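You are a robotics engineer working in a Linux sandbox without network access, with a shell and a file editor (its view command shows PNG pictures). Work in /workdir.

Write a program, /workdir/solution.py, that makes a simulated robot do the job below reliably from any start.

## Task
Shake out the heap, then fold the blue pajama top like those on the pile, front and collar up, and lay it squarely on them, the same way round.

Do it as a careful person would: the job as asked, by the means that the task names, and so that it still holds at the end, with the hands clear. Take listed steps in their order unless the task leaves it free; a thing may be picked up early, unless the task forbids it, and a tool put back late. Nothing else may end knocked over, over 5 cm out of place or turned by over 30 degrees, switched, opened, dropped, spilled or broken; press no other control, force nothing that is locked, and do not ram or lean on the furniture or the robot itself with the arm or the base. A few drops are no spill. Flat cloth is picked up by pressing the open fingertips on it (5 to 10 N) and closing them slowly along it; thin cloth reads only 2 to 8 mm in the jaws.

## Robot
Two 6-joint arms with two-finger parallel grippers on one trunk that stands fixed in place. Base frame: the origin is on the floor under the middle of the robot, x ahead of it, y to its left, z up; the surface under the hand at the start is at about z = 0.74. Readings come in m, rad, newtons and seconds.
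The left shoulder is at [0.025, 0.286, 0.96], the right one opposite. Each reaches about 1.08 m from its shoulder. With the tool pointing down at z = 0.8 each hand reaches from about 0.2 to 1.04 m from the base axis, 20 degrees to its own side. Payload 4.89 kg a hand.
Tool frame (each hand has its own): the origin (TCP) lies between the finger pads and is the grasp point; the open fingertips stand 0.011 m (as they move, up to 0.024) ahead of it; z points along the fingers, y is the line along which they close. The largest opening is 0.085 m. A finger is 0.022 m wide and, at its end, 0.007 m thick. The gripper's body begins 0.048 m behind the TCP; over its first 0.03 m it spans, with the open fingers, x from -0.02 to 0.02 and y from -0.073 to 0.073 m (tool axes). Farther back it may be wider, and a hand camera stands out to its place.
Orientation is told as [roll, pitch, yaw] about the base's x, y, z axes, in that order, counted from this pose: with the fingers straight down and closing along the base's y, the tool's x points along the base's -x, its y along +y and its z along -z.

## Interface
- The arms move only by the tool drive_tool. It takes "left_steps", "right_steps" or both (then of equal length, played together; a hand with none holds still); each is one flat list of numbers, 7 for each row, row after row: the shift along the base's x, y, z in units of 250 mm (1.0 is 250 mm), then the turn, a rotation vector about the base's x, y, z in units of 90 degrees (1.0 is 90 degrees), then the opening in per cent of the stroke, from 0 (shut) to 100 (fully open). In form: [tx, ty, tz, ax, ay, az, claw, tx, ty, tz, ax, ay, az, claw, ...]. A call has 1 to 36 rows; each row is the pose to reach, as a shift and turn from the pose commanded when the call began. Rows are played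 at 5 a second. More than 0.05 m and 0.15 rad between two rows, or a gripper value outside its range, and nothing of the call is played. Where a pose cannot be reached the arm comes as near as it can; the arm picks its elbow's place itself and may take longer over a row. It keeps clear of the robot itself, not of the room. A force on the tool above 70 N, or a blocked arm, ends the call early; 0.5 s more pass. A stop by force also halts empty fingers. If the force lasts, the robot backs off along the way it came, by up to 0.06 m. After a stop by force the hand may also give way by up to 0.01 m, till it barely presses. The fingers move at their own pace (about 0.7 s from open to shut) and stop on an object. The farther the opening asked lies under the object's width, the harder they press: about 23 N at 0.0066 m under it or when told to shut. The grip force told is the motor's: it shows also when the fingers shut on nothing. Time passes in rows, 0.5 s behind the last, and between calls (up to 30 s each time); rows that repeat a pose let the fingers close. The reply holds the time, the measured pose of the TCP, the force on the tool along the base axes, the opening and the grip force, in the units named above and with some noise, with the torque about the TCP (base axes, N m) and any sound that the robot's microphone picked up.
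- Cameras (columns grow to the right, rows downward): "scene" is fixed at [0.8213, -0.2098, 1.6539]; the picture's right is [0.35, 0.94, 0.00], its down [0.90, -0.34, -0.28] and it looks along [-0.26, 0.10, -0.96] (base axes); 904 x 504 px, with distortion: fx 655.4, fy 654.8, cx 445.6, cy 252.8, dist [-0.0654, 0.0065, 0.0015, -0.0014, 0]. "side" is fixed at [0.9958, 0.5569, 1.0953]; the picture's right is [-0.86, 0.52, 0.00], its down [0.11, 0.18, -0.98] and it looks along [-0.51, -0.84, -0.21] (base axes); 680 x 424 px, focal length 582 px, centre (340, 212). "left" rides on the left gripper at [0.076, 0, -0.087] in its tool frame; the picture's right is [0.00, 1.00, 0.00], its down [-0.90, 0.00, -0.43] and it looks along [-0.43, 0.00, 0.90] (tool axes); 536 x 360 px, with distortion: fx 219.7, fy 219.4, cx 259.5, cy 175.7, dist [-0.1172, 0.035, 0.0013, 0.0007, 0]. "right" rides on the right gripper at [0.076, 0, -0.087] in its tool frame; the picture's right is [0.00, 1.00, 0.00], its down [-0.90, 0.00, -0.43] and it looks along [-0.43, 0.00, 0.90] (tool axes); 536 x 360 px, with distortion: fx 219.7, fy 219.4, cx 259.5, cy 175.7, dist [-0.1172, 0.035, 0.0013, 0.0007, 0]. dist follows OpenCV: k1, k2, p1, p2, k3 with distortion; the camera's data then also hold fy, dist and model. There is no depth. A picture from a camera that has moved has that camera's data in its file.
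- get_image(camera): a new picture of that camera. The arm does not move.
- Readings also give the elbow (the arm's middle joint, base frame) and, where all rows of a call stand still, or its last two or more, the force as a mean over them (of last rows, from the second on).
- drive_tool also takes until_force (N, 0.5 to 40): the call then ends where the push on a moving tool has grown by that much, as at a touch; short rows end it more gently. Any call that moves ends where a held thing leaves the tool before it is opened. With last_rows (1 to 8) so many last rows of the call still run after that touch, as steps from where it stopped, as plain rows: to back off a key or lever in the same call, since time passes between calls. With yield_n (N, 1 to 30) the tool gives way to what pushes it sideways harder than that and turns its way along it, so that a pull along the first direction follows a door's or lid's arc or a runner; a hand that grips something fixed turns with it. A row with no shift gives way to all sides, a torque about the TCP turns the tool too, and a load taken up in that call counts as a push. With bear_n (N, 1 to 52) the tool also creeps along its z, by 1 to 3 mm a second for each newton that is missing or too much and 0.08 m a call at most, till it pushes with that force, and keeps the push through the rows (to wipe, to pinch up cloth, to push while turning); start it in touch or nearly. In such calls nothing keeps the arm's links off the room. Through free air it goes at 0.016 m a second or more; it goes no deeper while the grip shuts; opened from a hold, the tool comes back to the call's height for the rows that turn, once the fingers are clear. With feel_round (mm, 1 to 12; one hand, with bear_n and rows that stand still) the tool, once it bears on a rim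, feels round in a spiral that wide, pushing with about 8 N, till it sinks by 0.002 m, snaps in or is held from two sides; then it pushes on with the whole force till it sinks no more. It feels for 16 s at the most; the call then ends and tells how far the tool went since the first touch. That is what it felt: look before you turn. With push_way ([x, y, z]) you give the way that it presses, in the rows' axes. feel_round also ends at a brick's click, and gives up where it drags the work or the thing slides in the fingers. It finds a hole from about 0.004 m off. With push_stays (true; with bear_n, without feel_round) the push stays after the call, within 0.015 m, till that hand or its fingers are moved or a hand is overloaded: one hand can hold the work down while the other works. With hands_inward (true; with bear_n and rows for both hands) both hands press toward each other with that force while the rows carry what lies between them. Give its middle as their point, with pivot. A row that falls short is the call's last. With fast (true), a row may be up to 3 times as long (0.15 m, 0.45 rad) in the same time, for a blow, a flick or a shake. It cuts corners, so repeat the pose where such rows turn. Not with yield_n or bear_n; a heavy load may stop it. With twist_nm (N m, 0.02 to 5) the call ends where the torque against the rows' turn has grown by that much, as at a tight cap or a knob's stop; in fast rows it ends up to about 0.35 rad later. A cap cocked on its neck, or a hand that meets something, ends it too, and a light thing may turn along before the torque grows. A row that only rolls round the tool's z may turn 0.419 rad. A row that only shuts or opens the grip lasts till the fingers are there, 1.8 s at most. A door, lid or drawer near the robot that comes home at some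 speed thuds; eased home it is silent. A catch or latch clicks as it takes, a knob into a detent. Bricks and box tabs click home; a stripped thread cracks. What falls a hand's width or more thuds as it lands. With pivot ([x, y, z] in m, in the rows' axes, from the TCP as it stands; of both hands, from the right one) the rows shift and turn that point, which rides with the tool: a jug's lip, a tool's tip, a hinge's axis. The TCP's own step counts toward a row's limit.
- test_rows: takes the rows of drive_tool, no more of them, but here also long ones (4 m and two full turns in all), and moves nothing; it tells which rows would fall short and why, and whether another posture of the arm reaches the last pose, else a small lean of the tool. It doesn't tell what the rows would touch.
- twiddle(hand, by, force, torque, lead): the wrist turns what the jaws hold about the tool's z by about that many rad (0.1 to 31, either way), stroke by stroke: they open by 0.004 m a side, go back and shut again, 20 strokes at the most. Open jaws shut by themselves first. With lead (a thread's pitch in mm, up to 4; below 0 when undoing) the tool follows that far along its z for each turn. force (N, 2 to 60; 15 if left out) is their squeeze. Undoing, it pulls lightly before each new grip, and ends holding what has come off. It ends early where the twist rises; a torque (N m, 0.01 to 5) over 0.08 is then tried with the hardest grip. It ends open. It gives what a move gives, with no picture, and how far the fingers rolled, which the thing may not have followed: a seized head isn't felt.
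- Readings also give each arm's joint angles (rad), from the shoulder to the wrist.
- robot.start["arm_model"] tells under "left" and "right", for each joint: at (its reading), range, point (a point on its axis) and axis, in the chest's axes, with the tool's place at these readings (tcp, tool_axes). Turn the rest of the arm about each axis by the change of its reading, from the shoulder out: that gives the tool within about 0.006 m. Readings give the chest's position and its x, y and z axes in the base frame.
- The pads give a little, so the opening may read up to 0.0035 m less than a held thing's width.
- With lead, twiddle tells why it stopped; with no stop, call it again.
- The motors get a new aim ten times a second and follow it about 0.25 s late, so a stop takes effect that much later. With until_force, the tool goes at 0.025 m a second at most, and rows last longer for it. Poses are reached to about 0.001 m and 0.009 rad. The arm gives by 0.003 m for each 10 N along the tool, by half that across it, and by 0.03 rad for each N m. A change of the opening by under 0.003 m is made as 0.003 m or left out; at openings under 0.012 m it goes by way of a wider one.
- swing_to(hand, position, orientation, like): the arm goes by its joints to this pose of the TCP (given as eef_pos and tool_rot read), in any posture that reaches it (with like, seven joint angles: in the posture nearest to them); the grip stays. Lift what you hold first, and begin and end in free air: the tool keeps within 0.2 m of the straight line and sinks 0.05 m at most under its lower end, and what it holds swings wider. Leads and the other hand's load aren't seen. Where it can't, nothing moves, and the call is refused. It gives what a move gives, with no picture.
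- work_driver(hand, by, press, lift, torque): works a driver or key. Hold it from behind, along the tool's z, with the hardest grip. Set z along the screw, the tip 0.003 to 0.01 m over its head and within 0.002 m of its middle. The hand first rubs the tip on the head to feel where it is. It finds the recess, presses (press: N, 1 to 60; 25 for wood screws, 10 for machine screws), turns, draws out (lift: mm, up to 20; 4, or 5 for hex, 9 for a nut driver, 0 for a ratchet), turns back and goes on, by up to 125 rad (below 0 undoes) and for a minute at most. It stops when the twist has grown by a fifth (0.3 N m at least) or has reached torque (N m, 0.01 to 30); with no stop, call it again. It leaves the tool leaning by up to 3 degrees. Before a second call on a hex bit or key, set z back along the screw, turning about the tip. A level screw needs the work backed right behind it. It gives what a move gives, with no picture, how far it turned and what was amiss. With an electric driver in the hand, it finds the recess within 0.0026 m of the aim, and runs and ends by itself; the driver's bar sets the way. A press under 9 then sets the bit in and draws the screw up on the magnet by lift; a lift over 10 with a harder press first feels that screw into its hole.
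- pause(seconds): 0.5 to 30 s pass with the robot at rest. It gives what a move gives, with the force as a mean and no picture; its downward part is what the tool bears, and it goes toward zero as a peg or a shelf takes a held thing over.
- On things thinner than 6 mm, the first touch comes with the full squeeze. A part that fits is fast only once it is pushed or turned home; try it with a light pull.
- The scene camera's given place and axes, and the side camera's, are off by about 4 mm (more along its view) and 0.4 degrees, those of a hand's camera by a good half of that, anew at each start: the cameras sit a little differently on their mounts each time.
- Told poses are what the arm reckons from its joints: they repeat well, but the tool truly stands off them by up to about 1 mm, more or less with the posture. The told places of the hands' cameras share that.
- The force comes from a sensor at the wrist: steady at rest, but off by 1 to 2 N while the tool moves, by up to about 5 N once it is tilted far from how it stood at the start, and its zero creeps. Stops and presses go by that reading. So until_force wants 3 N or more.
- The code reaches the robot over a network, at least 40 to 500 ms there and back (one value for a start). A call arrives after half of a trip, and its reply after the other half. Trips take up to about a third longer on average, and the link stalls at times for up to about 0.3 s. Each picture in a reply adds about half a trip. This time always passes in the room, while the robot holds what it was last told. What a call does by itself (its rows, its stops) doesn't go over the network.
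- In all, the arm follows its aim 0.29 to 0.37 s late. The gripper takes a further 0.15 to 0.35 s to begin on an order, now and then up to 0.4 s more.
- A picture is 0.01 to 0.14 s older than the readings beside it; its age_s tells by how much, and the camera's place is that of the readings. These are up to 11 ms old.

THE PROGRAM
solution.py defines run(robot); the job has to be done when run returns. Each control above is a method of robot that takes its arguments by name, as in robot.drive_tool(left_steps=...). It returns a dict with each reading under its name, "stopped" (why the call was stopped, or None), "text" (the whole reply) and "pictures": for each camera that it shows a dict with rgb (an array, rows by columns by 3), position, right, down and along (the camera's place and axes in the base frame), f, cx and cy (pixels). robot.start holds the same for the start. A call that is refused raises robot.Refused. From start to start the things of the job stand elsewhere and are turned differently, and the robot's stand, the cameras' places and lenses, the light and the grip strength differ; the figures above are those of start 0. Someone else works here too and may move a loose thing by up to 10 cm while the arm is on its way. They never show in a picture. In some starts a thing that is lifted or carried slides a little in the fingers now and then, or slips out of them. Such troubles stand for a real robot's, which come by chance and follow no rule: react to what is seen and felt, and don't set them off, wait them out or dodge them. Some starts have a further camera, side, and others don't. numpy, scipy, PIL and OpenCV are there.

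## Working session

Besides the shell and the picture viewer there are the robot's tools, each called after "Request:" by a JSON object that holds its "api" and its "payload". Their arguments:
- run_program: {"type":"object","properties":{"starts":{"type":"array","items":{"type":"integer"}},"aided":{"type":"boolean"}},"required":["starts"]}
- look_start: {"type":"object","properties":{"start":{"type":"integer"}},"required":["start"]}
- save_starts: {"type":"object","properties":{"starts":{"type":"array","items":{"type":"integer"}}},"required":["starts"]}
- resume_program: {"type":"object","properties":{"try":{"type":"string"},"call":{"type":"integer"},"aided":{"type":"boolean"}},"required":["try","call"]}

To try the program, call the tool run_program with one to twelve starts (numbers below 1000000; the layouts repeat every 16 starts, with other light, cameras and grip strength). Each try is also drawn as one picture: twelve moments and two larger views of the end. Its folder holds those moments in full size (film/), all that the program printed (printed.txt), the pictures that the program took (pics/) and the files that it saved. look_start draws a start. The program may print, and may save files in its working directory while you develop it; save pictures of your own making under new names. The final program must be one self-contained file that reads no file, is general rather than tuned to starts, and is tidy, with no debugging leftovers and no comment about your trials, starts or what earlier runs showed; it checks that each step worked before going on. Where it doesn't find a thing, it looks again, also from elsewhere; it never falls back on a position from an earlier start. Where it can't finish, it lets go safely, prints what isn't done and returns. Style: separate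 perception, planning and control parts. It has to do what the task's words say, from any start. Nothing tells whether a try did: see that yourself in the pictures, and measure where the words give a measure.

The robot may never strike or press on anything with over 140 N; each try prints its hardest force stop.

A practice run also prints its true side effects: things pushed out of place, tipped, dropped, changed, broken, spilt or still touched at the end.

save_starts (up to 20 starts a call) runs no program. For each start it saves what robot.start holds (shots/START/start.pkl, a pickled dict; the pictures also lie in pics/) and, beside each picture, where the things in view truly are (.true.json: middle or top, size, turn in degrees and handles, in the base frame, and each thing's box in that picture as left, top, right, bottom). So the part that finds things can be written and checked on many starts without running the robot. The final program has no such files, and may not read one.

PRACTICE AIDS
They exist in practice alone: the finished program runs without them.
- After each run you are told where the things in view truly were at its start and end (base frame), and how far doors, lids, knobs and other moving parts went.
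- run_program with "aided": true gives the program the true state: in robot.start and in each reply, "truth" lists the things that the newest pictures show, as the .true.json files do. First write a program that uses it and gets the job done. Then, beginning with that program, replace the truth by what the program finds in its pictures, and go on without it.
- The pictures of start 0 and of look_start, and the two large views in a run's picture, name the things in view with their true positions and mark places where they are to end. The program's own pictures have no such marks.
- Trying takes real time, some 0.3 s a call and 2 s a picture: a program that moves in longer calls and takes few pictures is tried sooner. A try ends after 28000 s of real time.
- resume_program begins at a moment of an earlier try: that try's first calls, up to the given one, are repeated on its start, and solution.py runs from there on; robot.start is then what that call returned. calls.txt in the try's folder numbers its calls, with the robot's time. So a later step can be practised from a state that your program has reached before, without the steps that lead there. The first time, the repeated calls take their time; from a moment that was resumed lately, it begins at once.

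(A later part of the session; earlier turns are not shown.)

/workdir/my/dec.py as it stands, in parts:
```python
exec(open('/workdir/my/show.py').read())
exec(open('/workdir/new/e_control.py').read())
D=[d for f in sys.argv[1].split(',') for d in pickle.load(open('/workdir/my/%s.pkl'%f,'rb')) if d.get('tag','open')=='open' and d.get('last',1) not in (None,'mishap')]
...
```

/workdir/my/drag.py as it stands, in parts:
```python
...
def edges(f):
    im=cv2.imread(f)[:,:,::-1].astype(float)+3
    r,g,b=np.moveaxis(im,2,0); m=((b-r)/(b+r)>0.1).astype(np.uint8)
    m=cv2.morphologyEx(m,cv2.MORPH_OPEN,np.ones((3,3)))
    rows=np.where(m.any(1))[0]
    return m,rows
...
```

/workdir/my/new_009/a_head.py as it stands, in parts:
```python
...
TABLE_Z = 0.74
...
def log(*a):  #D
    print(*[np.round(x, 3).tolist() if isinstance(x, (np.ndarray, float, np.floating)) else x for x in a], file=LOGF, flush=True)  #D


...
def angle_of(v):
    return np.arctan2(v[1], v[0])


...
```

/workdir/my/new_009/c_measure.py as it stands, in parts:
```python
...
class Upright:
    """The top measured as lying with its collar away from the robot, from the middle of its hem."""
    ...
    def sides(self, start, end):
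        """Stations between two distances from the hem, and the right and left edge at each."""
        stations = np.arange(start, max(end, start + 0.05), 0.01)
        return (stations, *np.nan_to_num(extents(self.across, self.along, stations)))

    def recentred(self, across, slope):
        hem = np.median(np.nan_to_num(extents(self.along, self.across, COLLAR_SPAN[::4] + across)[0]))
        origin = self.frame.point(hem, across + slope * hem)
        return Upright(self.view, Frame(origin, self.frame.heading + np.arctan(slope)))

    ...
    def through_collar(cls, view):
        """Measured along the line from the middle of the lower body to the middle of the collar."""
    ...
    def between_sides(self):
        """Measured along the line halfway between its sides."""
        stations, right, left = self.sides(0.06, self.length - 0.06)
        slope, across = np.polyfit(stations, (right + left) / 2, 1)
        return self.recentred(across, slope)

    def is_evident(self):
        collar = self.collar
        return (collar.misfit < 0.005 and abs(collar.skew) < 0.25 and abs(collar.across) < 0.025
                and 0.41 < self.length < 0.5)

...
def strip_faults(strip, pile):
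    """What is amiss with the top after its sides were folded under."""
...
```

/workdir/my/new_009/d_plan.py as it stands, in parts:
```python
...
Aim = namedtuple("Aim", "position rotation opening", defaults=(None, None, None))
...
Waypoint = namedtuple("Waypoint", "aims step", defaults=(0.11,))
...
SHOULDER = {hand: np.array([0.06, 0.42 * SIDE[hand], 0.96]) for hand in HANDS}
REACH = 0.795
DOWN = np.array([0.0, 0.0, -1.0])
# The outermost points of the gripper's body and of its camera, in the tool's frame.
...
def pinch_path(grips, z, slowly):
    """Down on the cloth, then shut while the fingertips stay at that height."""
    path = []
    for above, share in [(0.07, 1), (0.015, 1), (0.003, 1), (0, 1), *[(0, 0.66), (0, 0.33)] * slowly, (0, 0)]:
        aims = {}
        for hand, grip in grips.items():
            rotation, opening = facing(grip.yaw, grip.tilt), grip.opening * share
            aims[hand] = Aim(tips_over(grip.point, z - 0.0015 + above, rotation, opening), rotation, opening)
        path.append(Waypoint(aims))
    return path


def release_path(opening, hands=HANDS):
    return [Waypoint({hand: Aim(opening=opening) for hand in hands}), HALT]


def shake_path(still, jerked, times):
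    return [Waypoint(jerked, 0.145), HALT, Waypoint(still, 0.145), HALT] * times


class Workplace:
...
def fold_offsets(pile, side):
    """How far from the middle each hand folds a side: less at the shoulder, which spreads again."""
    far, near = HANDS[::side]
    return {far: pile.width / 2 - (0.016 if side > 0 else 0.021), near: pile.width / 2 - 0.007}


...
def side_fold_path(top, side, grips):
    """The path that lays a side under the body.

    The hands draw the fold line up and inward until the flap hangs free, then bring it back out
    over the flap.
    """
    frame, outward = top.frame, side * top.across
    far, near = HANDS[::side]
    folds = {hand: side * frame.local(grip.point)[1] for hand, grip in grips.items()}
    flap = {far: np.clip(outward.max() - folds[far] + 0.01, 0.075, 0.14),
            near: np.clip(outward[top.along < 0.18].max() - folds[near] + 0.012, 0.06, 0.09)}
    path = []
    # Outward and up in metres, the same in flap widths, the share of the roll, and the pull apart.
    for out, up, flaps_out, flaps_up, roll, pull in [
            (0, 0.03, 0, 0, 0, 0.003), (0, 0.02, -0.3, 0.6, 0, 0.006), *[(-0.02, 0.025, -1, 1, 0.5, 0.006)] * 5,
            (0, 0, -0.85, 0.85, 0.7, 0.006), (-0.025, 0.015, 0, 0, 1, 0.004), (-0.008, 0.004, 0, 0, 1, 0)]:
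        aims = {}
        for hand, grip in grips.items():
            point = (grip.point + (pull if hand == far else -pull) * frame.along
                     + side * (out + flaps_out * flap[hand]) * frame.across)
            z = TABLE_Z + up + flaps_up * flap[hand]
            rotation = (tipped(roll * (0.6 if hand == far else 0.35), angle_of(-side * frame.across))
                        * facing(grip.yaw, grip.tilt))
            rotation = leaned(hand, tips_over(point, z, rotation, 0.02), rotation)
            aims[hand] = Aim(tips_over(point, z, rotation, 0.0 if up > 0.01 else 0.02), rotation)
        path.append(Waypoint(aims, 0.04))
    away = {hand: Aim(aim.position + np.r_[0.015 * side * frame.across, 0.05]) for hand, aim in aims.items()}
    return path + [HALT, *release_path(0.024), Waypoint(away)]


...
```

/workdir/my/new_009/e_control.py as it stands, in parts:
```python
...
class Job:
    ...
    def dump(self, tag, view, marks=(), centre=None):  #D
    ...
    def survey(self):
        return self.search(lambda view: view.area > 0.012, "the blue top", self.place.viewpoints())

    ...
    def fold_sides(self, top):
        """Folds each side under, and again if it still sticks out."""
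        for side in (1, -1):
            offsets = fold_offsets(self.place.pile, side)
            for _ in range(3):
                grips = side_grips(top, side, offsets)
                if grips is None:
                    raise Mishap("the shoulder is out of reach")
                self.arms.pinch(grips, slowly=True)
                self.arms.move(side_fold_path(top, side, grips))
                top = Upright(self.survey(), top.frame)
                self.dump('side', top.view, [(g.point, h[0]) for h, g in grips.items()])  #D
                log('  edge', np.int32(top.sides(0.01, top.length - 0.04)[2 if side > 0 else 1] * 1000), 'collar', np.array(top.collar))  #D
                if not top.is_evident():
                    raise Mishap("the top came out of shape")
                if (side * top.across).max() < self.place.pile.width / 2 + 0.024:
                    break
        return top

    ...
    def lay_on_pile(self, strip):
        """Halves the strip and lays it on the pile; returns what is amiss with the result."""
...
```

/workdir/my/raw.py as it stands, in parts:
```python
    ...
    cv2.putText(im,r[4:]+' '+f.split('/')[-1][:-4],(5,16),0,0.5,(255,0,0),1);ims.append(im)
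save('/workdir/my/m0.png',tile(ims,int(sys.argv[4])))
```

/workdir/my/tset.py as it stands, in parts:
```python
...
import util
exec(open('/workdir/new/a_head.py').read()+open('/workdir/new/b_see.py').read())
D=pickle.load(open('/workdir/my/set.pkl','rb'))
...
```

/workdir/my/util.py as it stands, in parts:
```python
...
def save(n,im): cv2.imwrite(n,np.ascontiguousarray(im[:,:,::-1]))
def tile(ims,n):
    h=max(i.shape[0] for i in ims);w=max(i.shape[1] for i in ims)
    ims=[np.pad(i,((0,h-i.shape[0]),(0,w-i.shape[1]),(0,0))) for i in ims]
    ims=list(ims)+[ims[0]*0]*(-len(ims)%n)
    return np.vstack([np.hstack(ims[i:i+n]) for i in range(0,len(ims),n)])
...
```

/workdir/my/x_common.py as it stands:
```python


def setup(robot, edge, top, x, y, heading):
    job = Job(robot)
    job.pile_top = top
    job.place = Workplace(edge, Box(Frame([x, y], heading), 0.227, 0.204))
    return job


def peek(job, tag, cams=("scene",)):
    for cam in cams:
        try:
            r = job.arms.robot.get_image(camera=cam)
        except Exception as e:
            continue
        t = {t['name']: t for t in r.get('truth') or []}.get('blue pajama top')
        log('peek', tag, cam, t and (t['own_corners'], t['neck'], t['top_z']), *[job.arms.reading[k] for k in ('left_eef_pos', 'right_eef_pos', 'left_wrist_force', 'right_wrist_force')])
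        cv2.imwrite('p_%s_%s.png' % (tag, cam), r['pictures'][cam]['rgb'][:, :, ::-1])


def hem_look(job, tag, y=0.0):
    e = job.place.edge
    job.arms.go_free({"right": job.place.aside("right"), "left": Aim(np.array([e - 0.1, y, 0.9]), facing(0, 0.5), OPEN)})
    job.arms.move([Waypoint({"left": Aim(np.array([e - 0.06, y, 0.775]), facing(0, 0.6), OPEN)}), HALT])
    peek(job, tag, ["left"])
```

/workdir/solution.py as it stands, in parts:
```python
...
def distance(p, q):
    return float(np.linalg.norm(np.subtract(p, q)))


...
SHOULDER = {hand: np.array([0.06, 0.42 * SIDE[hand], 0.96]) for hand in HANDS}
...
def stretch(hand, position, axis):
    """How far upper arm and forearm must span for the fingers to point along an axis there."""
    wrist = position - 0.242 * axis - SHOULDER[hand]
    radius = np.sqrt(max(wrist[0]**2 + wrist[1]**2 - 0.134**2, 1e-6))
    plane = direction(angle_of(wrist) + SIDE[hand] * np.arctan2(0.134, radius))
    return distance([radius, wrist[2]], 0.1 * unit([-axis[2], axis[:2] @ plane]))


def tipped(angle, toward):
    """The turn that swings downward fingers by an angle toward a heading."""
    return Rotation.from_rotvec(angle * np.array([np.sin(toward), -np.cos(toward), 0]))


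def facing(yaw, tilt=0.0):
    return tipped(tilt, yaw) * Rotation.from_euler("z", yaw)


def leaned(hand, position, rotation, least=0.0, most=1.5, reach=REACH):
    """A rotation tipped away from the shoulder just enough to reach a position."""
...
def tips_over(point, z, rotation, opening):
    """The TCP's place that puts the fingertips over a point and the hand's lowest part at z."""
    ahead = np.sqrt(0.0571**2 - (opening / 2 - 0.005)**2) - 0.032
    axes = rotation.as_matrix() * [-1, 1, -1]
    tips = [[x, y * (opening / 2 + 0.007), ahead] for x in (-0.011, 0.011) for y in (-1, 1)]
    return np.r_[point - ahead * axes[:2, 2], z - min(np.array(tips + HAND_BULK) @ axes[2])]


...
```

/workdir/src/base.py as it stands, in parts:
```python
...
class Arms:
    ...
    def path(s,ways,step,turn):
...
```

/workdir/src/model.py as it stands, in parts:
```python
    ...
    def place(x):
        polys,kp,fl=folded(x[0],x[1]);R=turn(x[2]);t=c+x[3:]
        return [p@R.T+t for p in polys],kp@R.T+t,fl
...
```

```bash
cd /workdir/my; cat > pv.py <<'E'
import sys,glob,os
from util import *
# pv.py rundir pattern crop(x0,y0,x1,y1) scale cols
ims=[]
for f in sorted(sum([glob.glob(f'/workdir/runs/{sys.argv[1]}/{p}.png') for p in sys.argv[2].split(',')],[])):
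    im=cv2.imread(f)[:,:,::-1]
    if sys.argv[3]!='-':
        x0,y0,x1,y1=map(int,sys.argv[3].split(',')); im=im[y0:y1,x0:x1]
    sc=float(sys.argv[4]); im=cv2.resize(im,None,fx=sc,fy=sc,interpolation=cv2.INTER_AREA if sc<1 else cv2.INTER_CUBIC)
    cv2.putText(im,os.path.basename(f)[:-4],(2,12),0,0.45,(255,255,255),1);ims.append(im)
h=max(i.shape[0] for i in ims);w=max(i.shape[1] for i in ims)
ims=[np.pad(i,((0,h-i.shape[0]),(0,w-i.shape[1]),(0,0))) for i in ims]
out=tile(ims,int(sys.argv[5]));save('/workdir/my/m0.png',out);print(out.shape)
E
python3 pv.py 011_start22 'p_a[2-7]_side,p_hem*,v02*' - 0.8 3
```

```text
(1017, 1632, 3)
```

View /workdir/my/m0.png

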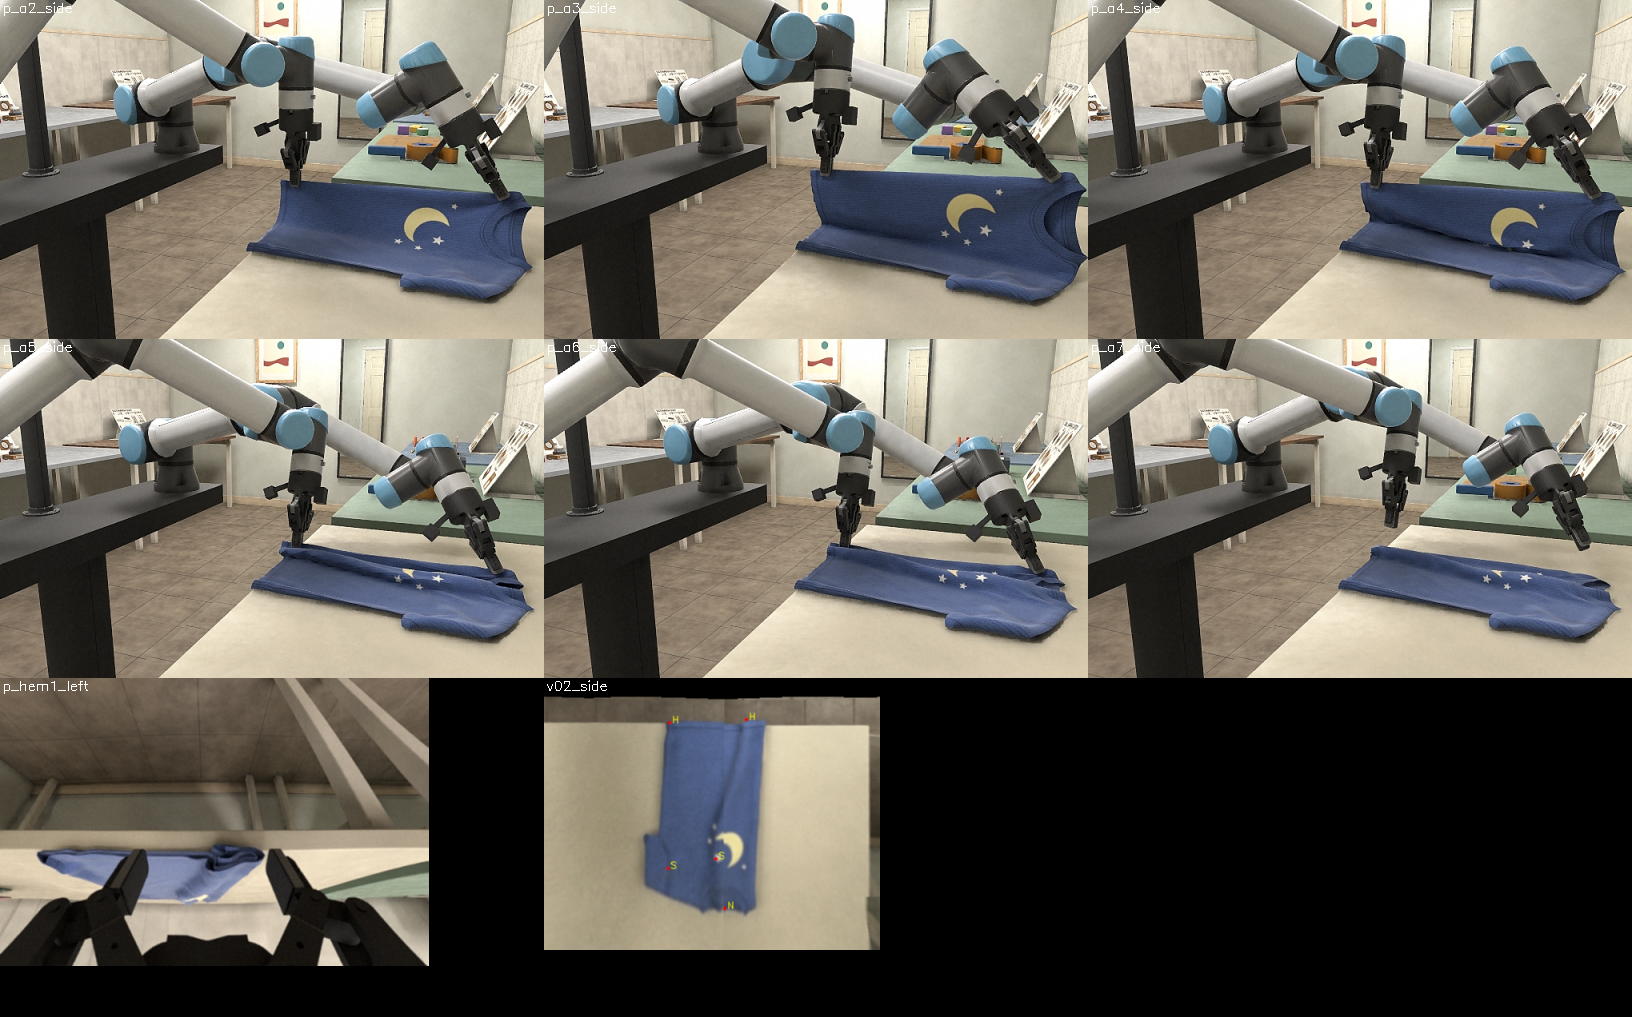

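```bash
cd /workdir/my; python3 -c "
import cv2
im=cv2.imread('../runs/011_start22/p_hem1_left.png')[180:300,30:360][::-1,::-1]
cv2.imwrite('m1.png',cv2.resize(im,None,fx=3.5,fy=3.5,interpolation=cv2.INTER_CUBIC))"
```

```text
(no output)
```

View /workdir/my/m1.png

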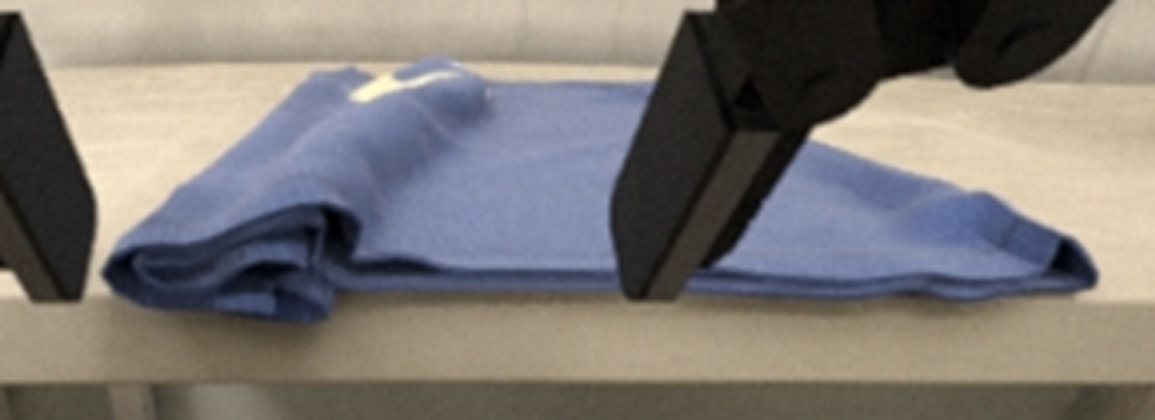

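```bash
cd /workdir; python3 - <<'E'
import re
p='new/d_plan.py'; s=open(p).read()
s=s.replace("""            (0, 0, -0.85, 0.85, 0.7, 0.006), (-0.025, 0.015, 0, 0, 1, 0.004), (-0.008, 0.004, 0, 0, 1, 0)]:""",
"""            (0, 0, -0.9, 0.75, 0.7, 0.006), (0, 0.025, 0, 0, 1, 0.006), (0.03, 0.015, 0, 0, 1, 0.004),
            (0.04, 0.004, 0, 0, 1, 0)]:""")
s=s.replace("""    return {far: pile.width / 2 - (0.016 if side > 0 else 0.021), near: pile.width / 2 - 0.007}""",
"""    return {far: pile.width / 2 - 0.01, near: pile.width / 2 - 0.01}""")
open(p,'w').write(s)
p='new/c_measure.py'; s=open(p).read()
s=s.replace('''    def is_evident(self):''','''    def along_side(self, side):
        """Measured along the line through the collar's middle that runs parallel to one side."""
        stations, *edges = self.sides(0.06, self.length - 0.06)
        slope = np.polyfit(stations, edges[side > 0], 1)[0]
        return self.recentred(self.collar.across - slope * self.length, slope)

    def is_evident(self):''')
open(p,'w').write(s)
p='new/e_control.py'; s=open(p).read()
s=s.replace("top = Upright(self.survey(), top.frame)\n","top = Upright(self.survey(), top.frame).along_side(side)\n")
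open(p,'w').write(s)
E
cat > my/x2.py <<'E'


def run(robot):
    job = setup(robot, 0.57, 0.781, 0.792, -0.613, 0.102)
    top = Upright.through_collar(job.survey())
    job.dump('flat', top.view)
    top = job.fold_sides(top)
    strip_faults(top.between_sides(), job.place.pile)
    hem_look(job, 'hem2', 0.0)
E
cat my/x_common.py my/x2.py > my/x.py; my/build.sh dev ../my/x.py
```

```text
1412 ../solution.py
```

Request:
{"api": "resume_program", "payload": {"try": "009_start22", "call": 37, "aided": true}}

```text
start 22: the program crashed; ended at 134 s after 10 calls; force stops 0; side effects: pj top is still touched; picture: runs/012_start22/film.png
truly, at the start (base frame, m): blue pajama top middle [0.788, -0.279, 0.772], its own corners (two of the hem, then the upper outer ends) [[0.751, -0.331, 0.741], [0.795, -0.27, 0.741], [0.902, -0.242, 0.741], [0.826, -0.353, 0.741]], the middle of its top edge [0.907, -0.283, 0.743], 18% lying open; folded pink pajama top middle [0.798, -0.608, 0.771], turned -84.0 degrees; folded green pajama top middle [0.8, -0.612, 0.75], turned -86.0 degrees
truly, at the end (base frame, m): blue pajama top middle [0.841, 0.089, 0.827], its own corners (two of the hem, then the upper outer ends) [[0.594, 0.054, 0.742], [0.605, 0.071, 0.784], [0.983, 0.067, 0.796], [0.945, 0.017, 0.741]], the middle of its top edge [1.047, 0.109, 0.893], 24% lying open
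Traceback (most recent call last):
  File "solution.py", line 1410, in run
    top = job.fold_sides(top)
  File "solution.py", line 1308, in fold_sides
    self.arms.move(side_fold_path(top, side, grips))
    ~~~~~~~~~~~~~~^^^^^^^^^^^^^^^^^^^^^^^^^^^^^^^^^^
  File "solution.py", line 994, in move
    raise Mishap(trouble)
<run_path>.Mishap: an arm fell short
```

```bash
cd /workdir; cut -c1-300 runs/012_start22/log.txt; cd my; cat > hv.py <<'E'
import sys,glob,os
from util import *
ims=[]
for d in sys.argv[1].split(','):
  for f in sorted(sum([glob.glob(f'/workdir/runs/{d}/{p}.png') for p in sys.argv[2].split(',')],[])):
    im=cv2.imread(f)[:,:,::-1]
    if 'p_hem' in f: im=cv2.resize(im[130:330,100:420][::-1,::-1],(544,340),interpolation=cv2.INTER_CUBIC)[:,62:482]
    elif 'laid' in f: im=cv2.resize(im[85:255,105:315],(420,340),interpolation=cv2.INTER_CUBIC)
    im=np.ascontiguousarray(im)
    cv2.putText(im,d.replace('start','')+' '+os.path.basename(f)[:-4],(2,12),0,0.45,(255,255,255),1);ims.append(im)
out=tile(ims,int(sys.argv[3]));save('/workdir/my/m0.png',out);print(out.shape)
E
python3 hv.py 012_start22 'v*side*,p_hem*' 3
```

```text
v01 flat #3 t=102 cpu 1 area 0.165 ([[0.561, 0.173, 0.737], [0.563, -0.158, 0.75], [0.935, -0.149, 0.741], [0.938, 0.138, 0.741]], [1.035, -0.005, 0.742], 0.91, 0.76)
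  pinch ('left', [1.002, 0.082, -0.032, 0.45]) ('right', [0.596, 0.095, -0.032, 0.0])
  pinched #4 t=112 l p[0.9919, 0.0825, 0.7693] F[-0.9, 0.3, 3.7] gap 0.0038| r p[0.5959, 0.0957, 0.7666] F[-0.8, -0.4, 7.0] gap 0.0046|
  drift left 0.002
v02 side #8 t=121 cpu 1 area 0.123 ([[0.559, 0.075, 0.732], [0.565, -0.109, 0.75], [0.935, -0.105, 0.741], [0.915, 0.029, 0.741]], [1.033, 0.048, 0.742], 0.69, 0.765)
  edge [76, 75, 75, 73, 74, 74, 73, 73, 73, 72, 72, 73, 71, 71, 72, 70, 71, 71, 71, 72, 72, 73, 71, 71, 72, 70, 71, 71, 71, 70, 70, 71, 71, 71, 72, 72, 73, 73, 73, 74, 74, 75, 75] collar [0.476, -0.0, -0.031, 0.002]
  pinch ('right', [0.994, -0.041, -0.04, 0.55]) ('left', [0.592, -0.025, -0.04, 0.0])
  pinched #9 t=131 l p[0.5921, -0.0259, 0.7669] F[0.3, -1.2, 8.8] gap 0.0046| r p[0.9809, -0.0402, 0.7684] F[-1.9, 1.2, 3.1] gap 0.0038|
  stop time: 133.8 / left_eef_pos: [0.591, 0.0679, 0.8748] / left_tool_rot: [0.146, -0.007, -0.038] / left_wrist_force: [5.8, 1.4, 0.7] / left_wrist_torque: [-0.1, -0.17, -0.06] / left_finger_gap: 0.0038 / left_finger_force: 6.2 / left_joint angles: [0.426, 0.518, 0.0, 1.62, 2.087, 1.709, 0.393] / l
(340, 1260, 3)
```

View /workdir/my/m0.png

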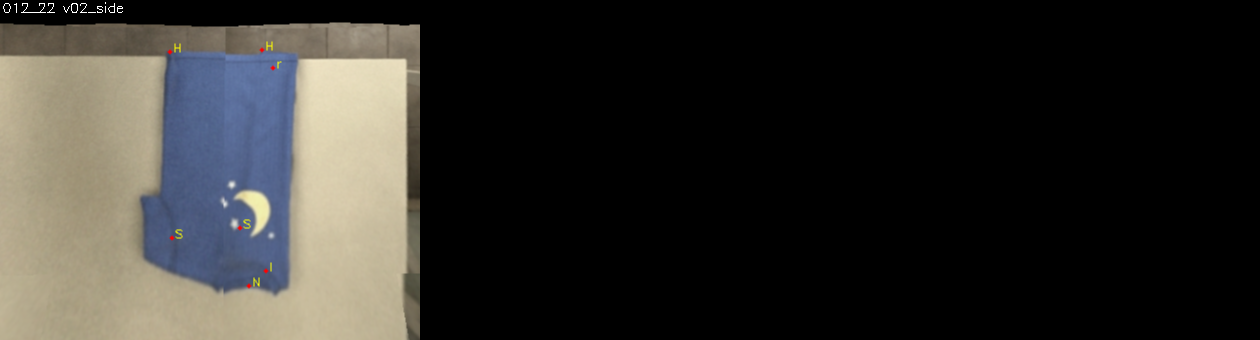

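```bash
cd /workdir; grep stop runs/012_start22/log.txt | cut -c300-; cat my/dry.py; sed -n 1,200p my/fake.py
```

```text
left_elbow: [0.249, 0.3269, 1.3289] / right_eef_pos: [0.9862, 0.0792, 0.9733] / right_tool_rot: [1.733, -1.004, -1.292] / right_wr ('left', [0.589, -0.089, 0.823], [0.591, 0.0679, 0.8748]) ('right', [0.978, -0.108, 0.826], [0.9862, 0.0792, 0.9733])
import sys,os
sys.path.insert(0,'/workdir/my');sys.path.insert(0,'/workdir');os.makedirs('/tmp/fk',exist_ok=True);os.chdir('/tmp/fk');os.system('rm -f *')
import fake,kin,solution as S,util,glob,numpy as np,cv2,time,json
class W:
    def __init__(s,n):
        s.f=fake.Fake(n);T=json.load(open(glob.glob(f'/workdir/shots/{n}/pics/*scene.true.json')[0]));T=T if isinstance(T,list) else T['things']
        s.pile=S.Frame(T[1]['centre'][:2],np.radians(T[1]['yaw']+90));s.edge=0.57 if n in(4,6,8) else 0.52
        s.polys=[np.array(T[0]['centre'][:2])+0.1*np.array([S.direction(a) for a in np.arange(0,6.2,1.26)])];s.motif=None;s.loaded=False;s.draw()
        old=s.f.drive_tool;s.clear=9
        def dt(**k):
            r=old(**k)
            if all(q is not None for q in s.f.q.values()):
                P=[]
                for h in S.HANDS:
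                    p,A,pts,ax=kin.fk(h,s.f.q[h],True);pts=np.vstack([pts[2:],p-0.1*A[:,2]]);P.append(np.vstack([np.linspace(a,b,12) for a,b in zip(pts,pts[1:])]))
                s.clear=min(s.clear,np.linalg.norm(P[0][:,None]-P[1],axis=2).min())
            return r
        s.f.drive_tool=dt
    def draw(s):
        p=dict(position=np.array([0.8,0,3.]),right=np.array([0,1.,0]),down=np.array([1.,0,0]),along=np.array([0,0,-1.]),f=1130.,cx=600,cy=300)
        im=np.full((600,1200,3),(200,188,158),np.uint8);im[:int(300+(s.edge-0.8)*501)]=(100,90,80)
        def fill(P,c): cv2.fillPoly(im,[util.project(p,np.c_[P,np.full(len(P),.745)]).astype(np.int32)],c)
        fill(np.array([s.pile.point(a*.122,b*.108) for a,b in((1,1),(1,-1),(-1,-1),(-1,1))]),(60,75,125) if s.loaded else (190,120,125))
        for P in s.polys: fill(P,(60,75,125))
        if s.motif is not None: fill(s.motif+0.03*np.array([[1,1],[1,-1],[-1,-1],[-1,1]]),(240,230,150))
        p['rgb']=im;s.f.world=p
pp=S.push_paths
def hook(pile,push):
    a=w.pile.heading+push.quarters*np.pi/2+push.turn/2;w.pile=S.Frame(w.pile.origin+push.travel*S.direction(a),w.pile.heading+push.turn);w.draw()
    P=pp(pile,push);print('   push',np.round(push,2),'->',w.pile.origin.round(3),round(w.pile.heading,2),'lean %.2f'%np.arccos(-P[1][0].aims['right'].rotation.apply(S.DOWN)[2]));return P
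S.push_paths=hook
S.collar_is_at_far_end=lambda *a:True
fit=S.ShapeFitter();S.ShapeFitter=lambda:fit
for n in map(int,sys.argv[2:]):
    w=W(n);J=S.Job(w.f);J.get_bearings();print('==',n,J.place.edge,J.place.pile.frame.origin,J.place.pile[1:],w.f.t)
    J.make_room()
    hem=max(w.edge+0.01,0.555);flat=S.OUTLINE+[hem+0.23,0]
    if 'o' in sys.argv[1]:
        J.hang_from_corners(J.survey());print('hang',w.f.t)
        for rot,front in ((0,1),(0,0),(1.57,1),(-1.57,1),(1.57,0),(3.14,1),(3.14,0),(0.6,1),(2.4,1)):
            c=np.array([w.edge+0.26,0]);w.polys=[S.OUTLINE@S.turning(rot).T+c];w.motif=c+0.085*S.direction(rot) if front else None;w.draw()
            v=J.survey();lay=J.choose_lay(v,S.Upright.through_collar(v),[]);t=w.f.t;w.clear=9
            if lay: J.arms.pinch(lay.grips);J.spread(lay,0.3 if lay.name=="hem" else 0.37)
            print(rot,front,lay and (lay.name,lay.toward,lay.slant,[g.point.round(2) for g in lay.grips.values()]),round(w.f.t-t),'clear %.2f'%w.clear)
    w.polys=[np.c_[flat[:,0],flat[:,1].clip(-.21,.21)]];w.motif=np.array([hem+0.3,0]);w.draw()
    top=J.shake_out()
    for side in (1,-1):
        g=S.side_grips(top,side,S.fold_offsets(J.place.pile,side));p=S.side_fold_path(top,side,g);w.clear=9;J.arms.pinch(g);J.arms.move(p);J.survey();print('side',w.f.t,'clear %.2f'%w.clear,[round(x.tilt,2) for x in g.values()])
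    w.polys=[np.c_[flat[:,0],flat[:,1].clip(-.097,.097)]];w.draw();w.clear=9
    print(J.lay_on_pile(J.check_strip(S.Upright(J.survey(),top.frame))),w.f.t,'clear %.2f'%w.clear)
    w.polys=[];w.motif=None;w.loaded=True;w.draw();J.tidy_up();print('end',w.f.t,time.process_time())
    if 't' in sys.argv[1]: J.take_off_pile.__func__(type('X',(S.Job,),{'locate_pile':lambda *a:0})) if 0 else None
# dry run: kinematic robot with still pictures, to catch crashes and bad rows before a slow run
import sys,pickle,numpy as np,os,time
sys.path.insert(0,'/workdir/my')
from scipy.spatial.transform import Rotation as Rot
import kin,util,cv2
class Refused(Exception): pass
class Fake:
    Refused=Refused
    def __init__(s,n):
        s.start=util.start(n);s.t=0
        s.p={h:np.array(s.start[h+'_eef_pos']) for h in('left','right')};s.r={h:Rot.from_euler('xyz',s.start[h+'_tool_rot']) for h in s.p};s.g={h:100 for h in s.p}
        s.q={h:None for h in s.p};s.world=s.start['pictures']['scene']
    def reply(s):
        d={'stopped':None,'text':'','time':s.t,'pictures':{}}
        for h in s.p:
            d[h+'_eef_pos']=s.p[h].round(4).tolist();d[h+'_tool_rot']=s.r[h].as_euler('xyz').tolist();d[h+'_wrist_force']=[0,0,0];d[h+'_finger_gap']=max(0.004,s.g[h]*0.00085);d[h+'_finger_force']=20*(s.g[h]<1)
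        return d
    def drive_tool(s,left_steps=None,right_steps=None,fast=False,**k):
        for h,st in(('left',left_steps),('right',right_steps)):
            if st is None: continue
            a=np.array(st).reshape(-1,7);assert 1<=len(a)<=36
            p0,r0=s.p[h],s.r[h]
            for i,row in enumerate(a):
                p=p0+row[:3]*.25;r=Rot.from_rotvec(row[3:6]*np.pi/2)*r0
                m=3 if fast else 1
                assert np.linalg.norm(p-s.p[h])<=0.05*m+1e-6 and (r*s.r[h].inv()).magnitude()<=0.15*m+1e-6,(h,i)
                assert 0<=row[6]<=100
                q,e=kin.ik(h,p,r,s.q[h],it=20)
                if e>2e-3: print('IK short',h,p.round(3),r.as_euler('xyz').round(2),q.round(2),round(e,3))
                elif s.q[h] is not None and np.abs(q-s.q[h]).max()>0.7: print('IK jump',h,p.round(3),s.q[h].round(2),q.round(2))
                s.q[h]=q;s.p[h],s.r[h],s.g[h]=p,r,row[6]
        s.t+=len(a)*.2+.7
        return s.reply()
    def get_image(s,camera):
        d=s.reply();p=dict(s.start['pictures'][camera]);s.t+=.3
        if camera in s.p:
            R=s.r[camera].as_matrix()@kin.DOWN
            p['position']=s.p[camera]+R@[.076,0,-.087];p['right']=R@[0,1,0];p['down']=R@[-.902,0,-.432];p['along']=R@[-.432,0,.902];p['dist']=np.zeros(5)
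            v,u=np.mgrid[:360,:536];D=((u-p['cx'])/p['f'])[...,None]*p['right']+((v-p['cy'])/p['fy'])[...,None]*p['down']+p['along']
            W=p['position']+D*((0.745-p['position'][2])/np.minimum(D[...,2],-1e-3))[...,None]
            uv=np.nan_to_num(util.project(s.world,W),nan=-9).astype(np.float32);p['rgb']=cv2.remap(s.world['rgb'],uv[...,0],uv[...,1],cv2.INTER_LINEAR,borderMode=cv2.BORDER_REPLICATE)
        d['pictures']={camera:p};return d
if __name__=='__main__':
    os.makedirs('/tmp/fk',exist_ok=True);os.chdir('/tmp/fk');os.system('rm -f *')
    sys.path.insert(0,'/workdir');import solution
    for n in sys.argv[1:]:
        f=Fake(int(n));t=time.process_time()
        try: solution.run(f)
        except solution.Lost as e: print('Lost',e)
        print(n,'sim',f.t,'cpu',time.process_time()-t)
```

```bash
cd /workdir; cat my/kin.py; cp runs/012_start22/film/$(ls runs/012_start22/film | tail -1) my/m1.png
```

```text
import numpy as np
from scipy.spatial.transform import Rotation as Rot
from util import start
M=start(0)['arm_model']
DOWN=np.diag([-1.,1.,-1.])
J=[0,1,3,4,5,6]
def fk(h,q,full=False):
    m=M[h];R=np.eye(3);t=np.zeros(3);pts=[];axs=[]
    for j,a in zip(J,q):
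        p=np.array(m['point'][j]);ax=np.array(m['axis'][j]);ax=ax/np.linalg.norm(ax)
        pts.append(R@p+t+[0,0,.96]);axs.append(R@ax)
        r=Rot.from_rotvec(ax*(a-m['at'][j])).as_matrix()
        t=t+R@(p-r@p);R=R@r
    P=R@m['tcp']+t+[0,0,.96];A=R@np.array(m['tool_axes']).T
    return (P,A,np.array(pts),np.array(axs)) if full else (P,A)
def ik(h,P,rot,q0=None,it=40):
    m=M[h];q=np.array([m['at'][j] for j in J]) if q0 is None else np.array(q0,float)
    rg=np.array([m['range'][j] for j in J]);T=rot.as_matrix()@DOWN
    for i in range(it):
        p,A,pts,axs=fk(h,q,True)
        e=np.r_[P-p,0.3*Rot.from_matrix(T@A.T).as_rotvec()]
        if np.linalg.norm(e)<2e-4:break
        Jm=np.vstack([np.cross(axs,p-pts).T,0.3*axs.T])
        dq=Jm.T@np.linalg.solve(Jm@Jm.T+1e-4*np.eye(6),e)
        dq*=min(1,0.3/np.abs(dq).max())
        q=np.clip(q+dq,rg[:,0],rg[:,1])
    return q,np.linalg.norm(e)
def rpy(r=0,p=0,y=0): return Rot.from_euler('xyz',[r,p,y])
def track(h,poses,q=None,n=8):
    if q is None: q=np.array([M[h]['at'][j] for j in J])
    out=[]
    for P,r in poses:
        p,A=fk(h,q);r0=Rot.from_matrix(A@DOWN);rv=(r*r0.inv()).as_rotvec();w=0;dq=0
        for k in range(1,n+1):
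            q1,e=ik(h,p+(np.array(P)-p)*k/n,Rot.from_rotvec(rv*k/n)*r0,q,it=15);w=max(w,e);dq=max(dq,np.abs(q1-q).max());q=q1
        out.append((q,e,w,dq))
    return out
```

View /workdir/my/m1.png

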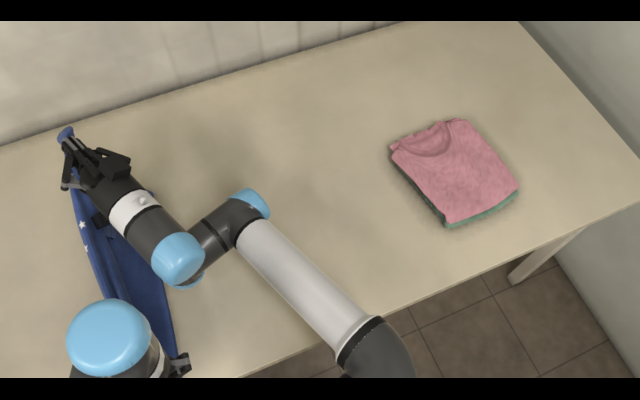

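```bash
cd /tmp; cat > t.py <<'E'
import sys;sys.path.insert(0,'/workdir');sys.path.insert(0,'/workdir/my')
import solution as S,numpy as np,kin
for z in (0.77,0.84,0.9):
  for x in (0.96,1.0):
    out=[]
    for y in np.arange(-0.1,0.13,0.03):
        pt=np.array([x,y]);rot=S.tipped(0.3,np.pi/2)*S.facing(0,0.45)
        r=S.leaned('right',S.tips_over(pt,z,rot,0.02),rot);P=S.tips_over(pt,z,r,0)
        out.append('%.2f:R%.3f lean%.2f st%.3f'%(y,S.distance(pt,S.SHOULDER['right'][:2]),np.arccos(-r.apply(S.DOWN)[2]),S.stretch('right',P,r.apply(S.DOWN))))
    print(z,x,*out[2:],sep=' | ')
E
python3 t.py
```

```text
0.77 | 0.96 | -0.04:R0.977 lean0.54 st0.745 | -0.01:R0.989 lean0.54 st0.756 | 0.02:R1.002 lean0.54 st0.769 | 0.05:R1.015 lean0.54 st0.783 | 0.08:R1.030 lean0.59 st0.788 | 0.11:R1.044 lean0.69 st0.788
0.77 | 1.0 | -0.04:R1.014 lean0.54 st0.782 | -0.01:R1.026 lean0.54 st0.794 | 0.02:R1.038 lean0.63 st0.789 | 0.05:R1.051 lean0.73 st0.789 | 0.08:R1.065 lean0.88 st0.789 | 0.11:R1.079 lean1.98 st0.905
0.84 | 0.96 | -0.04:R0.977 lean0.54 st0.748 | -0.01:R0.989 lean0.54 st0.759 | 0.02:R1.002 lean0.54 st0.772 | 0.05:R1.015 lean0.54 st0.786 | 0.08:R1.030 lean0.59 st0.790 | 0.11:R1.044 lean0.69 st0.788
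0.84 | 1.0 | -0.04:R1.014 lean0.54 st0.785 | -0.01:R1.026 lean0.58 st0.787 | 0.02:R1.038 lean0.63 st0.790 | 0.05:R1.051 lean0.73 st0.787 | 0.08:R1.065 lean0.83 st0.789 | 0.11:R1.079 lean1.98 st0.887
0.9 | 0.96 | -0.04:R0.977 lean0.54 st0.755 | -0.01:R0.989 lean0.54 st0.767 | 0.02:R1.002 lean0.54 st0.780 | 0.05:R1.015 lean0.54 st0.793 | 0.08:R1.030 lean0.63 st0.787 | 0.11:R1.044 lean0.74 st0.785
0.9 | 1.0 | -0.04:R1.014 lean0.54 st0.793 | -0.01:R1.026 lean0.58 st0.793 | 0.02:R1.038 lean0.68 st0.787 | 0.05:R1.051 lean0.78 st0.784 | 0.08:R1.065 lean0.88 st0.785 | 0.11:R1.079 lean1.08 st0.785
```

```bash
cd /workdir; python3 - <<'E'
p='new/d_plan.py'; s=open(p).read()
a=s.index("    path = []\n    # Outward and up"); b=s.index("    away = {hand: Aim(aim.position + np.r_[0.015")
s=s[:a]+'''    path = []
    # Outward and up in metres, the same in flap widths, the share of the roll, and the pull apart.
    for out, up, flaps_out, flaps_up, roll, pull in [
            (0, 0.03, 0, 0, 0, 0.003), (0, 0.02, -0.3, 0.6, 0, 0.006), *[(-0.02, 0.025, -1, 1, 0.5, 0.006)] * 5,
            (0, 0, -0.9, 0.75, 0.7, 0.006), (-0.01, 0.025, 0, 0, 1, 0.006), (0.022, 0.015, 0, 0, 1, 0.004),
            (0.032, 0.004, 0, 0, 1, 0)]:
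        points = {hand: grip.point + (pull if hand == far else -pull) * frame.along
                  + side * (out + flaps_out * flap[hand]) * frame.across for hand, grip in grips.items()}
        retreat = 1.15 * max(0, distance(points[far], SHOULDER[far][:2]) - FARTHEST) * frame.along
        aims = {}
        for hand, grip in grips.items():
            point, z = points[hand] - retreat, TABLE_Z + up + flaps_up * flap[hand]
            rotation = (tipped(roll * (0.6 if hand == far else 0.35), angle_of(-side * frame.across))
                        * facing(grip.yaw, grip.tilt))
            rotation = leaned(hand, tips_over(point, z, rotation, 0.02), rotation)
            aims[hand] = Aim(tips_over(point, z, rotation, 0.0 if up > 0.01 else 0.02), rotation)
        path.append(Waypoint(aims, 0.04))
'''+s[b:]
s=s.replace('''    The hands draw the fold line up and inward until the flap hangs free, then bring it back out
    over the flap.
''','''    The hands draw the fold line up and inward until the flap hangs free, then bring it back out
    over the flap, and a little farther, which draws front and flap smooth.
''')
s=s.replace("REACH = 0.795\n","# How far from the shoulder the wrist can go, and the fingertips when they lean outward.\nREACH, FARTHEST = 0.795, 1.055\n")
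open(p,'w').write(s)
p='new/c_measure.py'; s=open(p).read()
a=s.index("    def along_side"); b=s.index("    def is_evident")
s=s[:a]+'''    def followed(self, view, side):
        """Measured in a later view from the same line of the cloth, going by a side that kept its shape."""
        later = Upright(view, self.frame)
        before, after = (top.sides(0.04, self.length - 0.06) for top in (self, later))
        edge = 2 if side > 0 else 1
        slope, across = theilslopes(after[edge] - before[edge], before[0])[:2]
        return later.recentred(across, slope)

'''+s[b:]
open(p,'w').write(s)
p='new/a_head.py'; s=open(p).read()
s=s.replace("from scipy.spatial.transform import Rotation\n","from scipy.spatial.transform import Rotation\nfrom scipy.stats import theilslopes\n")
open(p,'w').write(s)
p='new/e_control.py'; s=open(p).read()
s=s.replace("top = Upright(self.survey(), top.frame).along_side(side)\n","top = top.followed(self.survey(), -side)\n")
open(p,'w').write(s)
E
cat > my/x2.py <<'E'


def run(robot):
    job = setup(robot, 0.57, 0.781, 0.792, -0.613, 0.102)
    top = Upright.through_collar(job.survey())
    job.dump('flat', top.view)
    top = job.fold_sides(top)
    strip_faults(top.between_sides(), job.place.pile)
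    hem_look(job, 'hem2', 0.0)
    job.survey()
    log(job.lay_on_pile(top.between_sides()))
E
cat my/x_common.py my/x2.py > my/x.py; my/build.sh dev ../my/x.py
```

```text
1419 ../solution.py
```

Request:
{"api": "resume_program", "payload": {"try": "009_start22", "call": 37, "aided": true}}

```text
start 22: the program ran to its end; ended at 205 s after 40 calls; force stops 0; side effects: pj pile was pushed out of place; picture: runs/013_start22/film.png
truly, at the start (base frame, m): blue pajama top middle [0.788, -0.279, 0.772], its own corners (two of the hem, then the upper outer ends) [[0.751, -0.331, 0.741], [0.795, -0.27, 0.741], [0.902, -0.242, 0.741], [0.826, -0.353, 0.741]], the middle of its top edge [0.907, -0.283, 0.743], 18% lying open; folded pink pajama top middle [0.798, -0.608, 0.771], turned -84.0 degrees; folded green pajama top middle [0.8, -0.612, 0.75], turned -86.0 degrees
truly, at the end (base frame, m): blue pajama top middle [0.707, -0.258, 0.795], its own corners (two of the hem, then the upper outer ends) [[0.82, -0.216, 0.793], [0.829, -0.306, 0.788], [0.744, -0.237, 0.792], [0.752, -0.269, 0.786]], the middle of its top edge [0.823, -0.237, 0.791], 27% lying open; folded pink pajama top middle [0.718, -0.26, 0.771], turned -85.0 degrees; folded green pajama top middle [0.727, -0.26, 0.75], turned -87.0 degrees
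```

```bash
cd /workdir; cut -c1-260 runs/013_start22/log.txt; cd my; python3 hv.py 013_start22 'v*side*,p_hem*,v*laid*' 4
```

```text
v01 flat #3 t=102 cpu 2 area 0.165 ([[0.561, 0.173, 0.737], [0.563, -0.158, 0.75], [0.935, -0.149, 0.741], [0.938, 0.138, 0.741]], [1.035, -0.005, 0.742], 0.91, 0.76)
  pinch ('left', [1.002, 0.082, -0.032, 0.45]) ('right', [0.596, 0.095, -0.032, 0.0])
  pinched #4 t=112 l p[0.9919, 0.0822, 0.7692] F[-0.5, 0.1, 4.2] gap 0.0038| r p[0.5961, 0.0957, 0.7667] F[0.5, 0.8, 6.6] gap 0.0038|
v02 side #8 t=122 cpu 2 area 0.123 ([[0.559, 0.066, 0.732], [0.564, -0.116, 0.749], [0.934, -0.114, 0.741], [0.903, -0.012, 0.741]], [1.034, 0.04, 0.742], 0.69, 0.761)
  edge [88, 87, 87, 86, 86, 86, 85, 85, 86, 84, 84, 85, 83, 83, 84, 84, 83, 83, 83, 84, 84, 83, 83, 83, 84, 84, 84, 83, 83, 84, 84, 82, 83, 83, 84, 84, 84, 85, 85, 86, 86, 86, 87] collar [0.475, 0.008, 0.004, 0.003]
  pinch ('right', [0.99, -0.061, -0.039, 0.45]) ('left', [0.59, -0.045, -0.039, 0.0])
  pinched #9 t=132 l p[0.5906, -0.0463, 0.767] F[1.1, 0.4, 6.2] gap 0.0046| r p[0.9794, -0.0599, 0.7684] F[-1.7, 0.8, 2.3] gap 0.0028|
  drift left 0.002
v03 side #13 t=141 cpu 2 area 0.085 ([[0.561, 0.028, 0.732], [0.566, -0.024, 0.738], [0.936, -0.008, 0.754], [0.899, -0.037, 0.741]], [1.029, -0.006, 0.742], 0.49, 0.769)
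  edge [-105, -105, -104, -102, -101, -101, -99, -98, -98, -97, -97, -97, -96, -96, -95, -95, -95, -94, -94, -94, -93, -93, -92, -92, -92, -93, -93, -92, -94, -94, -93, -95, -94, -96, -96, -97, -97, -98, -98, -98, -97, -97, -99] collar [0.474, -0.004, 0.058, 0
  strip [0.563, 0.005] -0.037 collar [0.474, -0.0, 0.06, 0.262] motif 34.28 
   R [-98, -98, -98, -95, -95, -95, -92, -92, -91, -91, -91, -90, -90, -90, -89, -89, -89, -88, -88, -87, -87, -87, -86, -86, -86, -87, -87, -87, -88, -88, -87, -89, -89, -90, -90, -92, -91, -93, -92, -92, -92, -91, -93] 
   L [89, 89, 90, 90, 90, 91, 89, 89, 90, 90, 89, 89, 89, 90, 90, 90, 89, 89, 89, 90, 90, 88, 89, 89, 90, 90, 90, 89, 89, 89, 90, 90, 89, 89, 89, 90, 90, 88, 89, 89, 89, 90, 90]
peek hem2 left ([[0.561, 0.028, 0.732], [0.566, -0.024, 0.738], [0.936, -0.008, 0.754], [0.899, -0.037, 0.741]], [1.029, -0.006, 0.742], 0.769) [0.5094, 0.0006, 0.7763] [0.6004, -0.4504, 1.0996] [-0.1, -0.2, 0.2] [-0.3, 1.0, -0.7]
  drift right 0.002
  drift right 0.003
v04 pile #20 t=153 cpu 2 area 0.032 ([[0.561, 0.028, 0.732], [0.566, -0.024, 0.738], [0.936, -0.008, 0.754], [0.899, -0.037, 0.741]], [1.029, -0.006, 0.742], 0.49, 0.769) ('pink', [0.798, -0.608, 0.771], -84.0) ('gree', [0.8, -0.612, 0.75], -86.0)
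  box [0.793, -0.613] 0.116 0.226 0.204
push 1.0 0.365 -0.116 goal [0.718, -0.249] 0.0
  drift right 0.002
v05 pile #25 t=168 cpu 2 area 0.054 ([[0.561, 0.028, 0.732], [0.566, -0.024, 0.738], [0.936, -0.008, 0.754], [0.899, -0.037, 0.741]], [1.029, -0.006, 0.742], 0.49, 0.769) ('pink', [0.77, -0.255, 0.771], -86.0) ('gree', [0.772, -0.255, 0.75], -88.0)
  box [0.764, -0.26] 0.075 0.226 0.204
push 2 0.046 0.0 goal [0.718, -0.249] 0.0
v06 pile #30 t=177 cpu 3 area 0.049 ([[0.561, 0.028, 0.732], [0.566, -0.024, 0.738], [0.936, -0.008, 0.754], [0.899, -0.037, 0.741]], [1.029, -0.006, 0.742], 0.49, 0.769) ('pink', [0.718, -0.26, 0.771], -85.0) ('gree', [0.727, -0.26, 0.75], -87.0)
  box [0.712, -0.266] 0.081 0.227 0.204
  drift left 0.002
v07 strip #33 t=180 cpu 3 area 0.085 ([[0.561, 0.028, 0.732], [0.566, -0.024, 0.738], [0.936, -0.008, 0.754], [0.899, -0.037, 0.741]], [1.029, -0.006, 0.742], 0.49, 0.769)
  strip [0.563, 0.005] -0.036 collar [0.474, -0.004, 0.063, 0.281] motif 34.0 
   R [-98, -98, -98, -95, -95, -95, -92, -92, -91, -91, -91, -90, -90, -90, -89, -89, -87, -88, -88, -88, -87, -87, -86, -86, -86, -87, -87, -87, -86, -88, -88, -89, -89, -90, -90, -92, -91, -91, -91, -92, -92, -92, -93] 
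   L [89, 89, 90, 90, 90, 91, 89, 89, 90, 90, 88, 89, 89, 89, 90, 90, 89, 89, 89, 90, 90, 90, 89, 89, 89, 90, 90, 88, 89, 89, 90, 90, 88, 89, 89, 89, 90, 88, 88, 89, 89, 89, 90]
  pinch ('left', [0.8, 0.064, -1.606, 0.15]) ('right', [0.795, -0.068, 1.535, 0.15])
  pinched #34 t=186 l p[0.8007, 0.0684, 0.7696] F[-0.9, 0.3, 10.2] gap 0.0095| r p[0.7952, -0.072, 0.7688] F[-1.1, 0.9, 8.4] gap 0.0080|
  drift right 0.002
v08 laid #39 t=205 cpu 3 area 0.047 ([[0.82, -0.216, 0.793], [0.829, -0.306, 0.788], [0.744, -0.237, 0.792], [0.752, -0.269, 0.786]], [0.823, -0.237, 0.791], 0.27, 0.818) ('pink', [0.718, -0.26, 0.771], -85.0) ('gree', [0.727, -0.26, 0.75], -87.0)
  packet beyond [-0.002, 0.004, 0.001, -0.006] sticks [0.011, 0.001, 0.001, 0.004] collar [0.12, -0.008, -0.063, 0.422] motif 31.32 fill 0.931 
   R [-85, -87, -90, -90, -89, -88, -89, -92, -93, -94, -97, -98, -101, -102, -103, -104, -103] 
   L [94, 97, 96, 97, 100, 101, 102, 103, 104, 107, 108, 108, 109, 110, 109, 110, 109]
[]
(340, 1680, 3)
```

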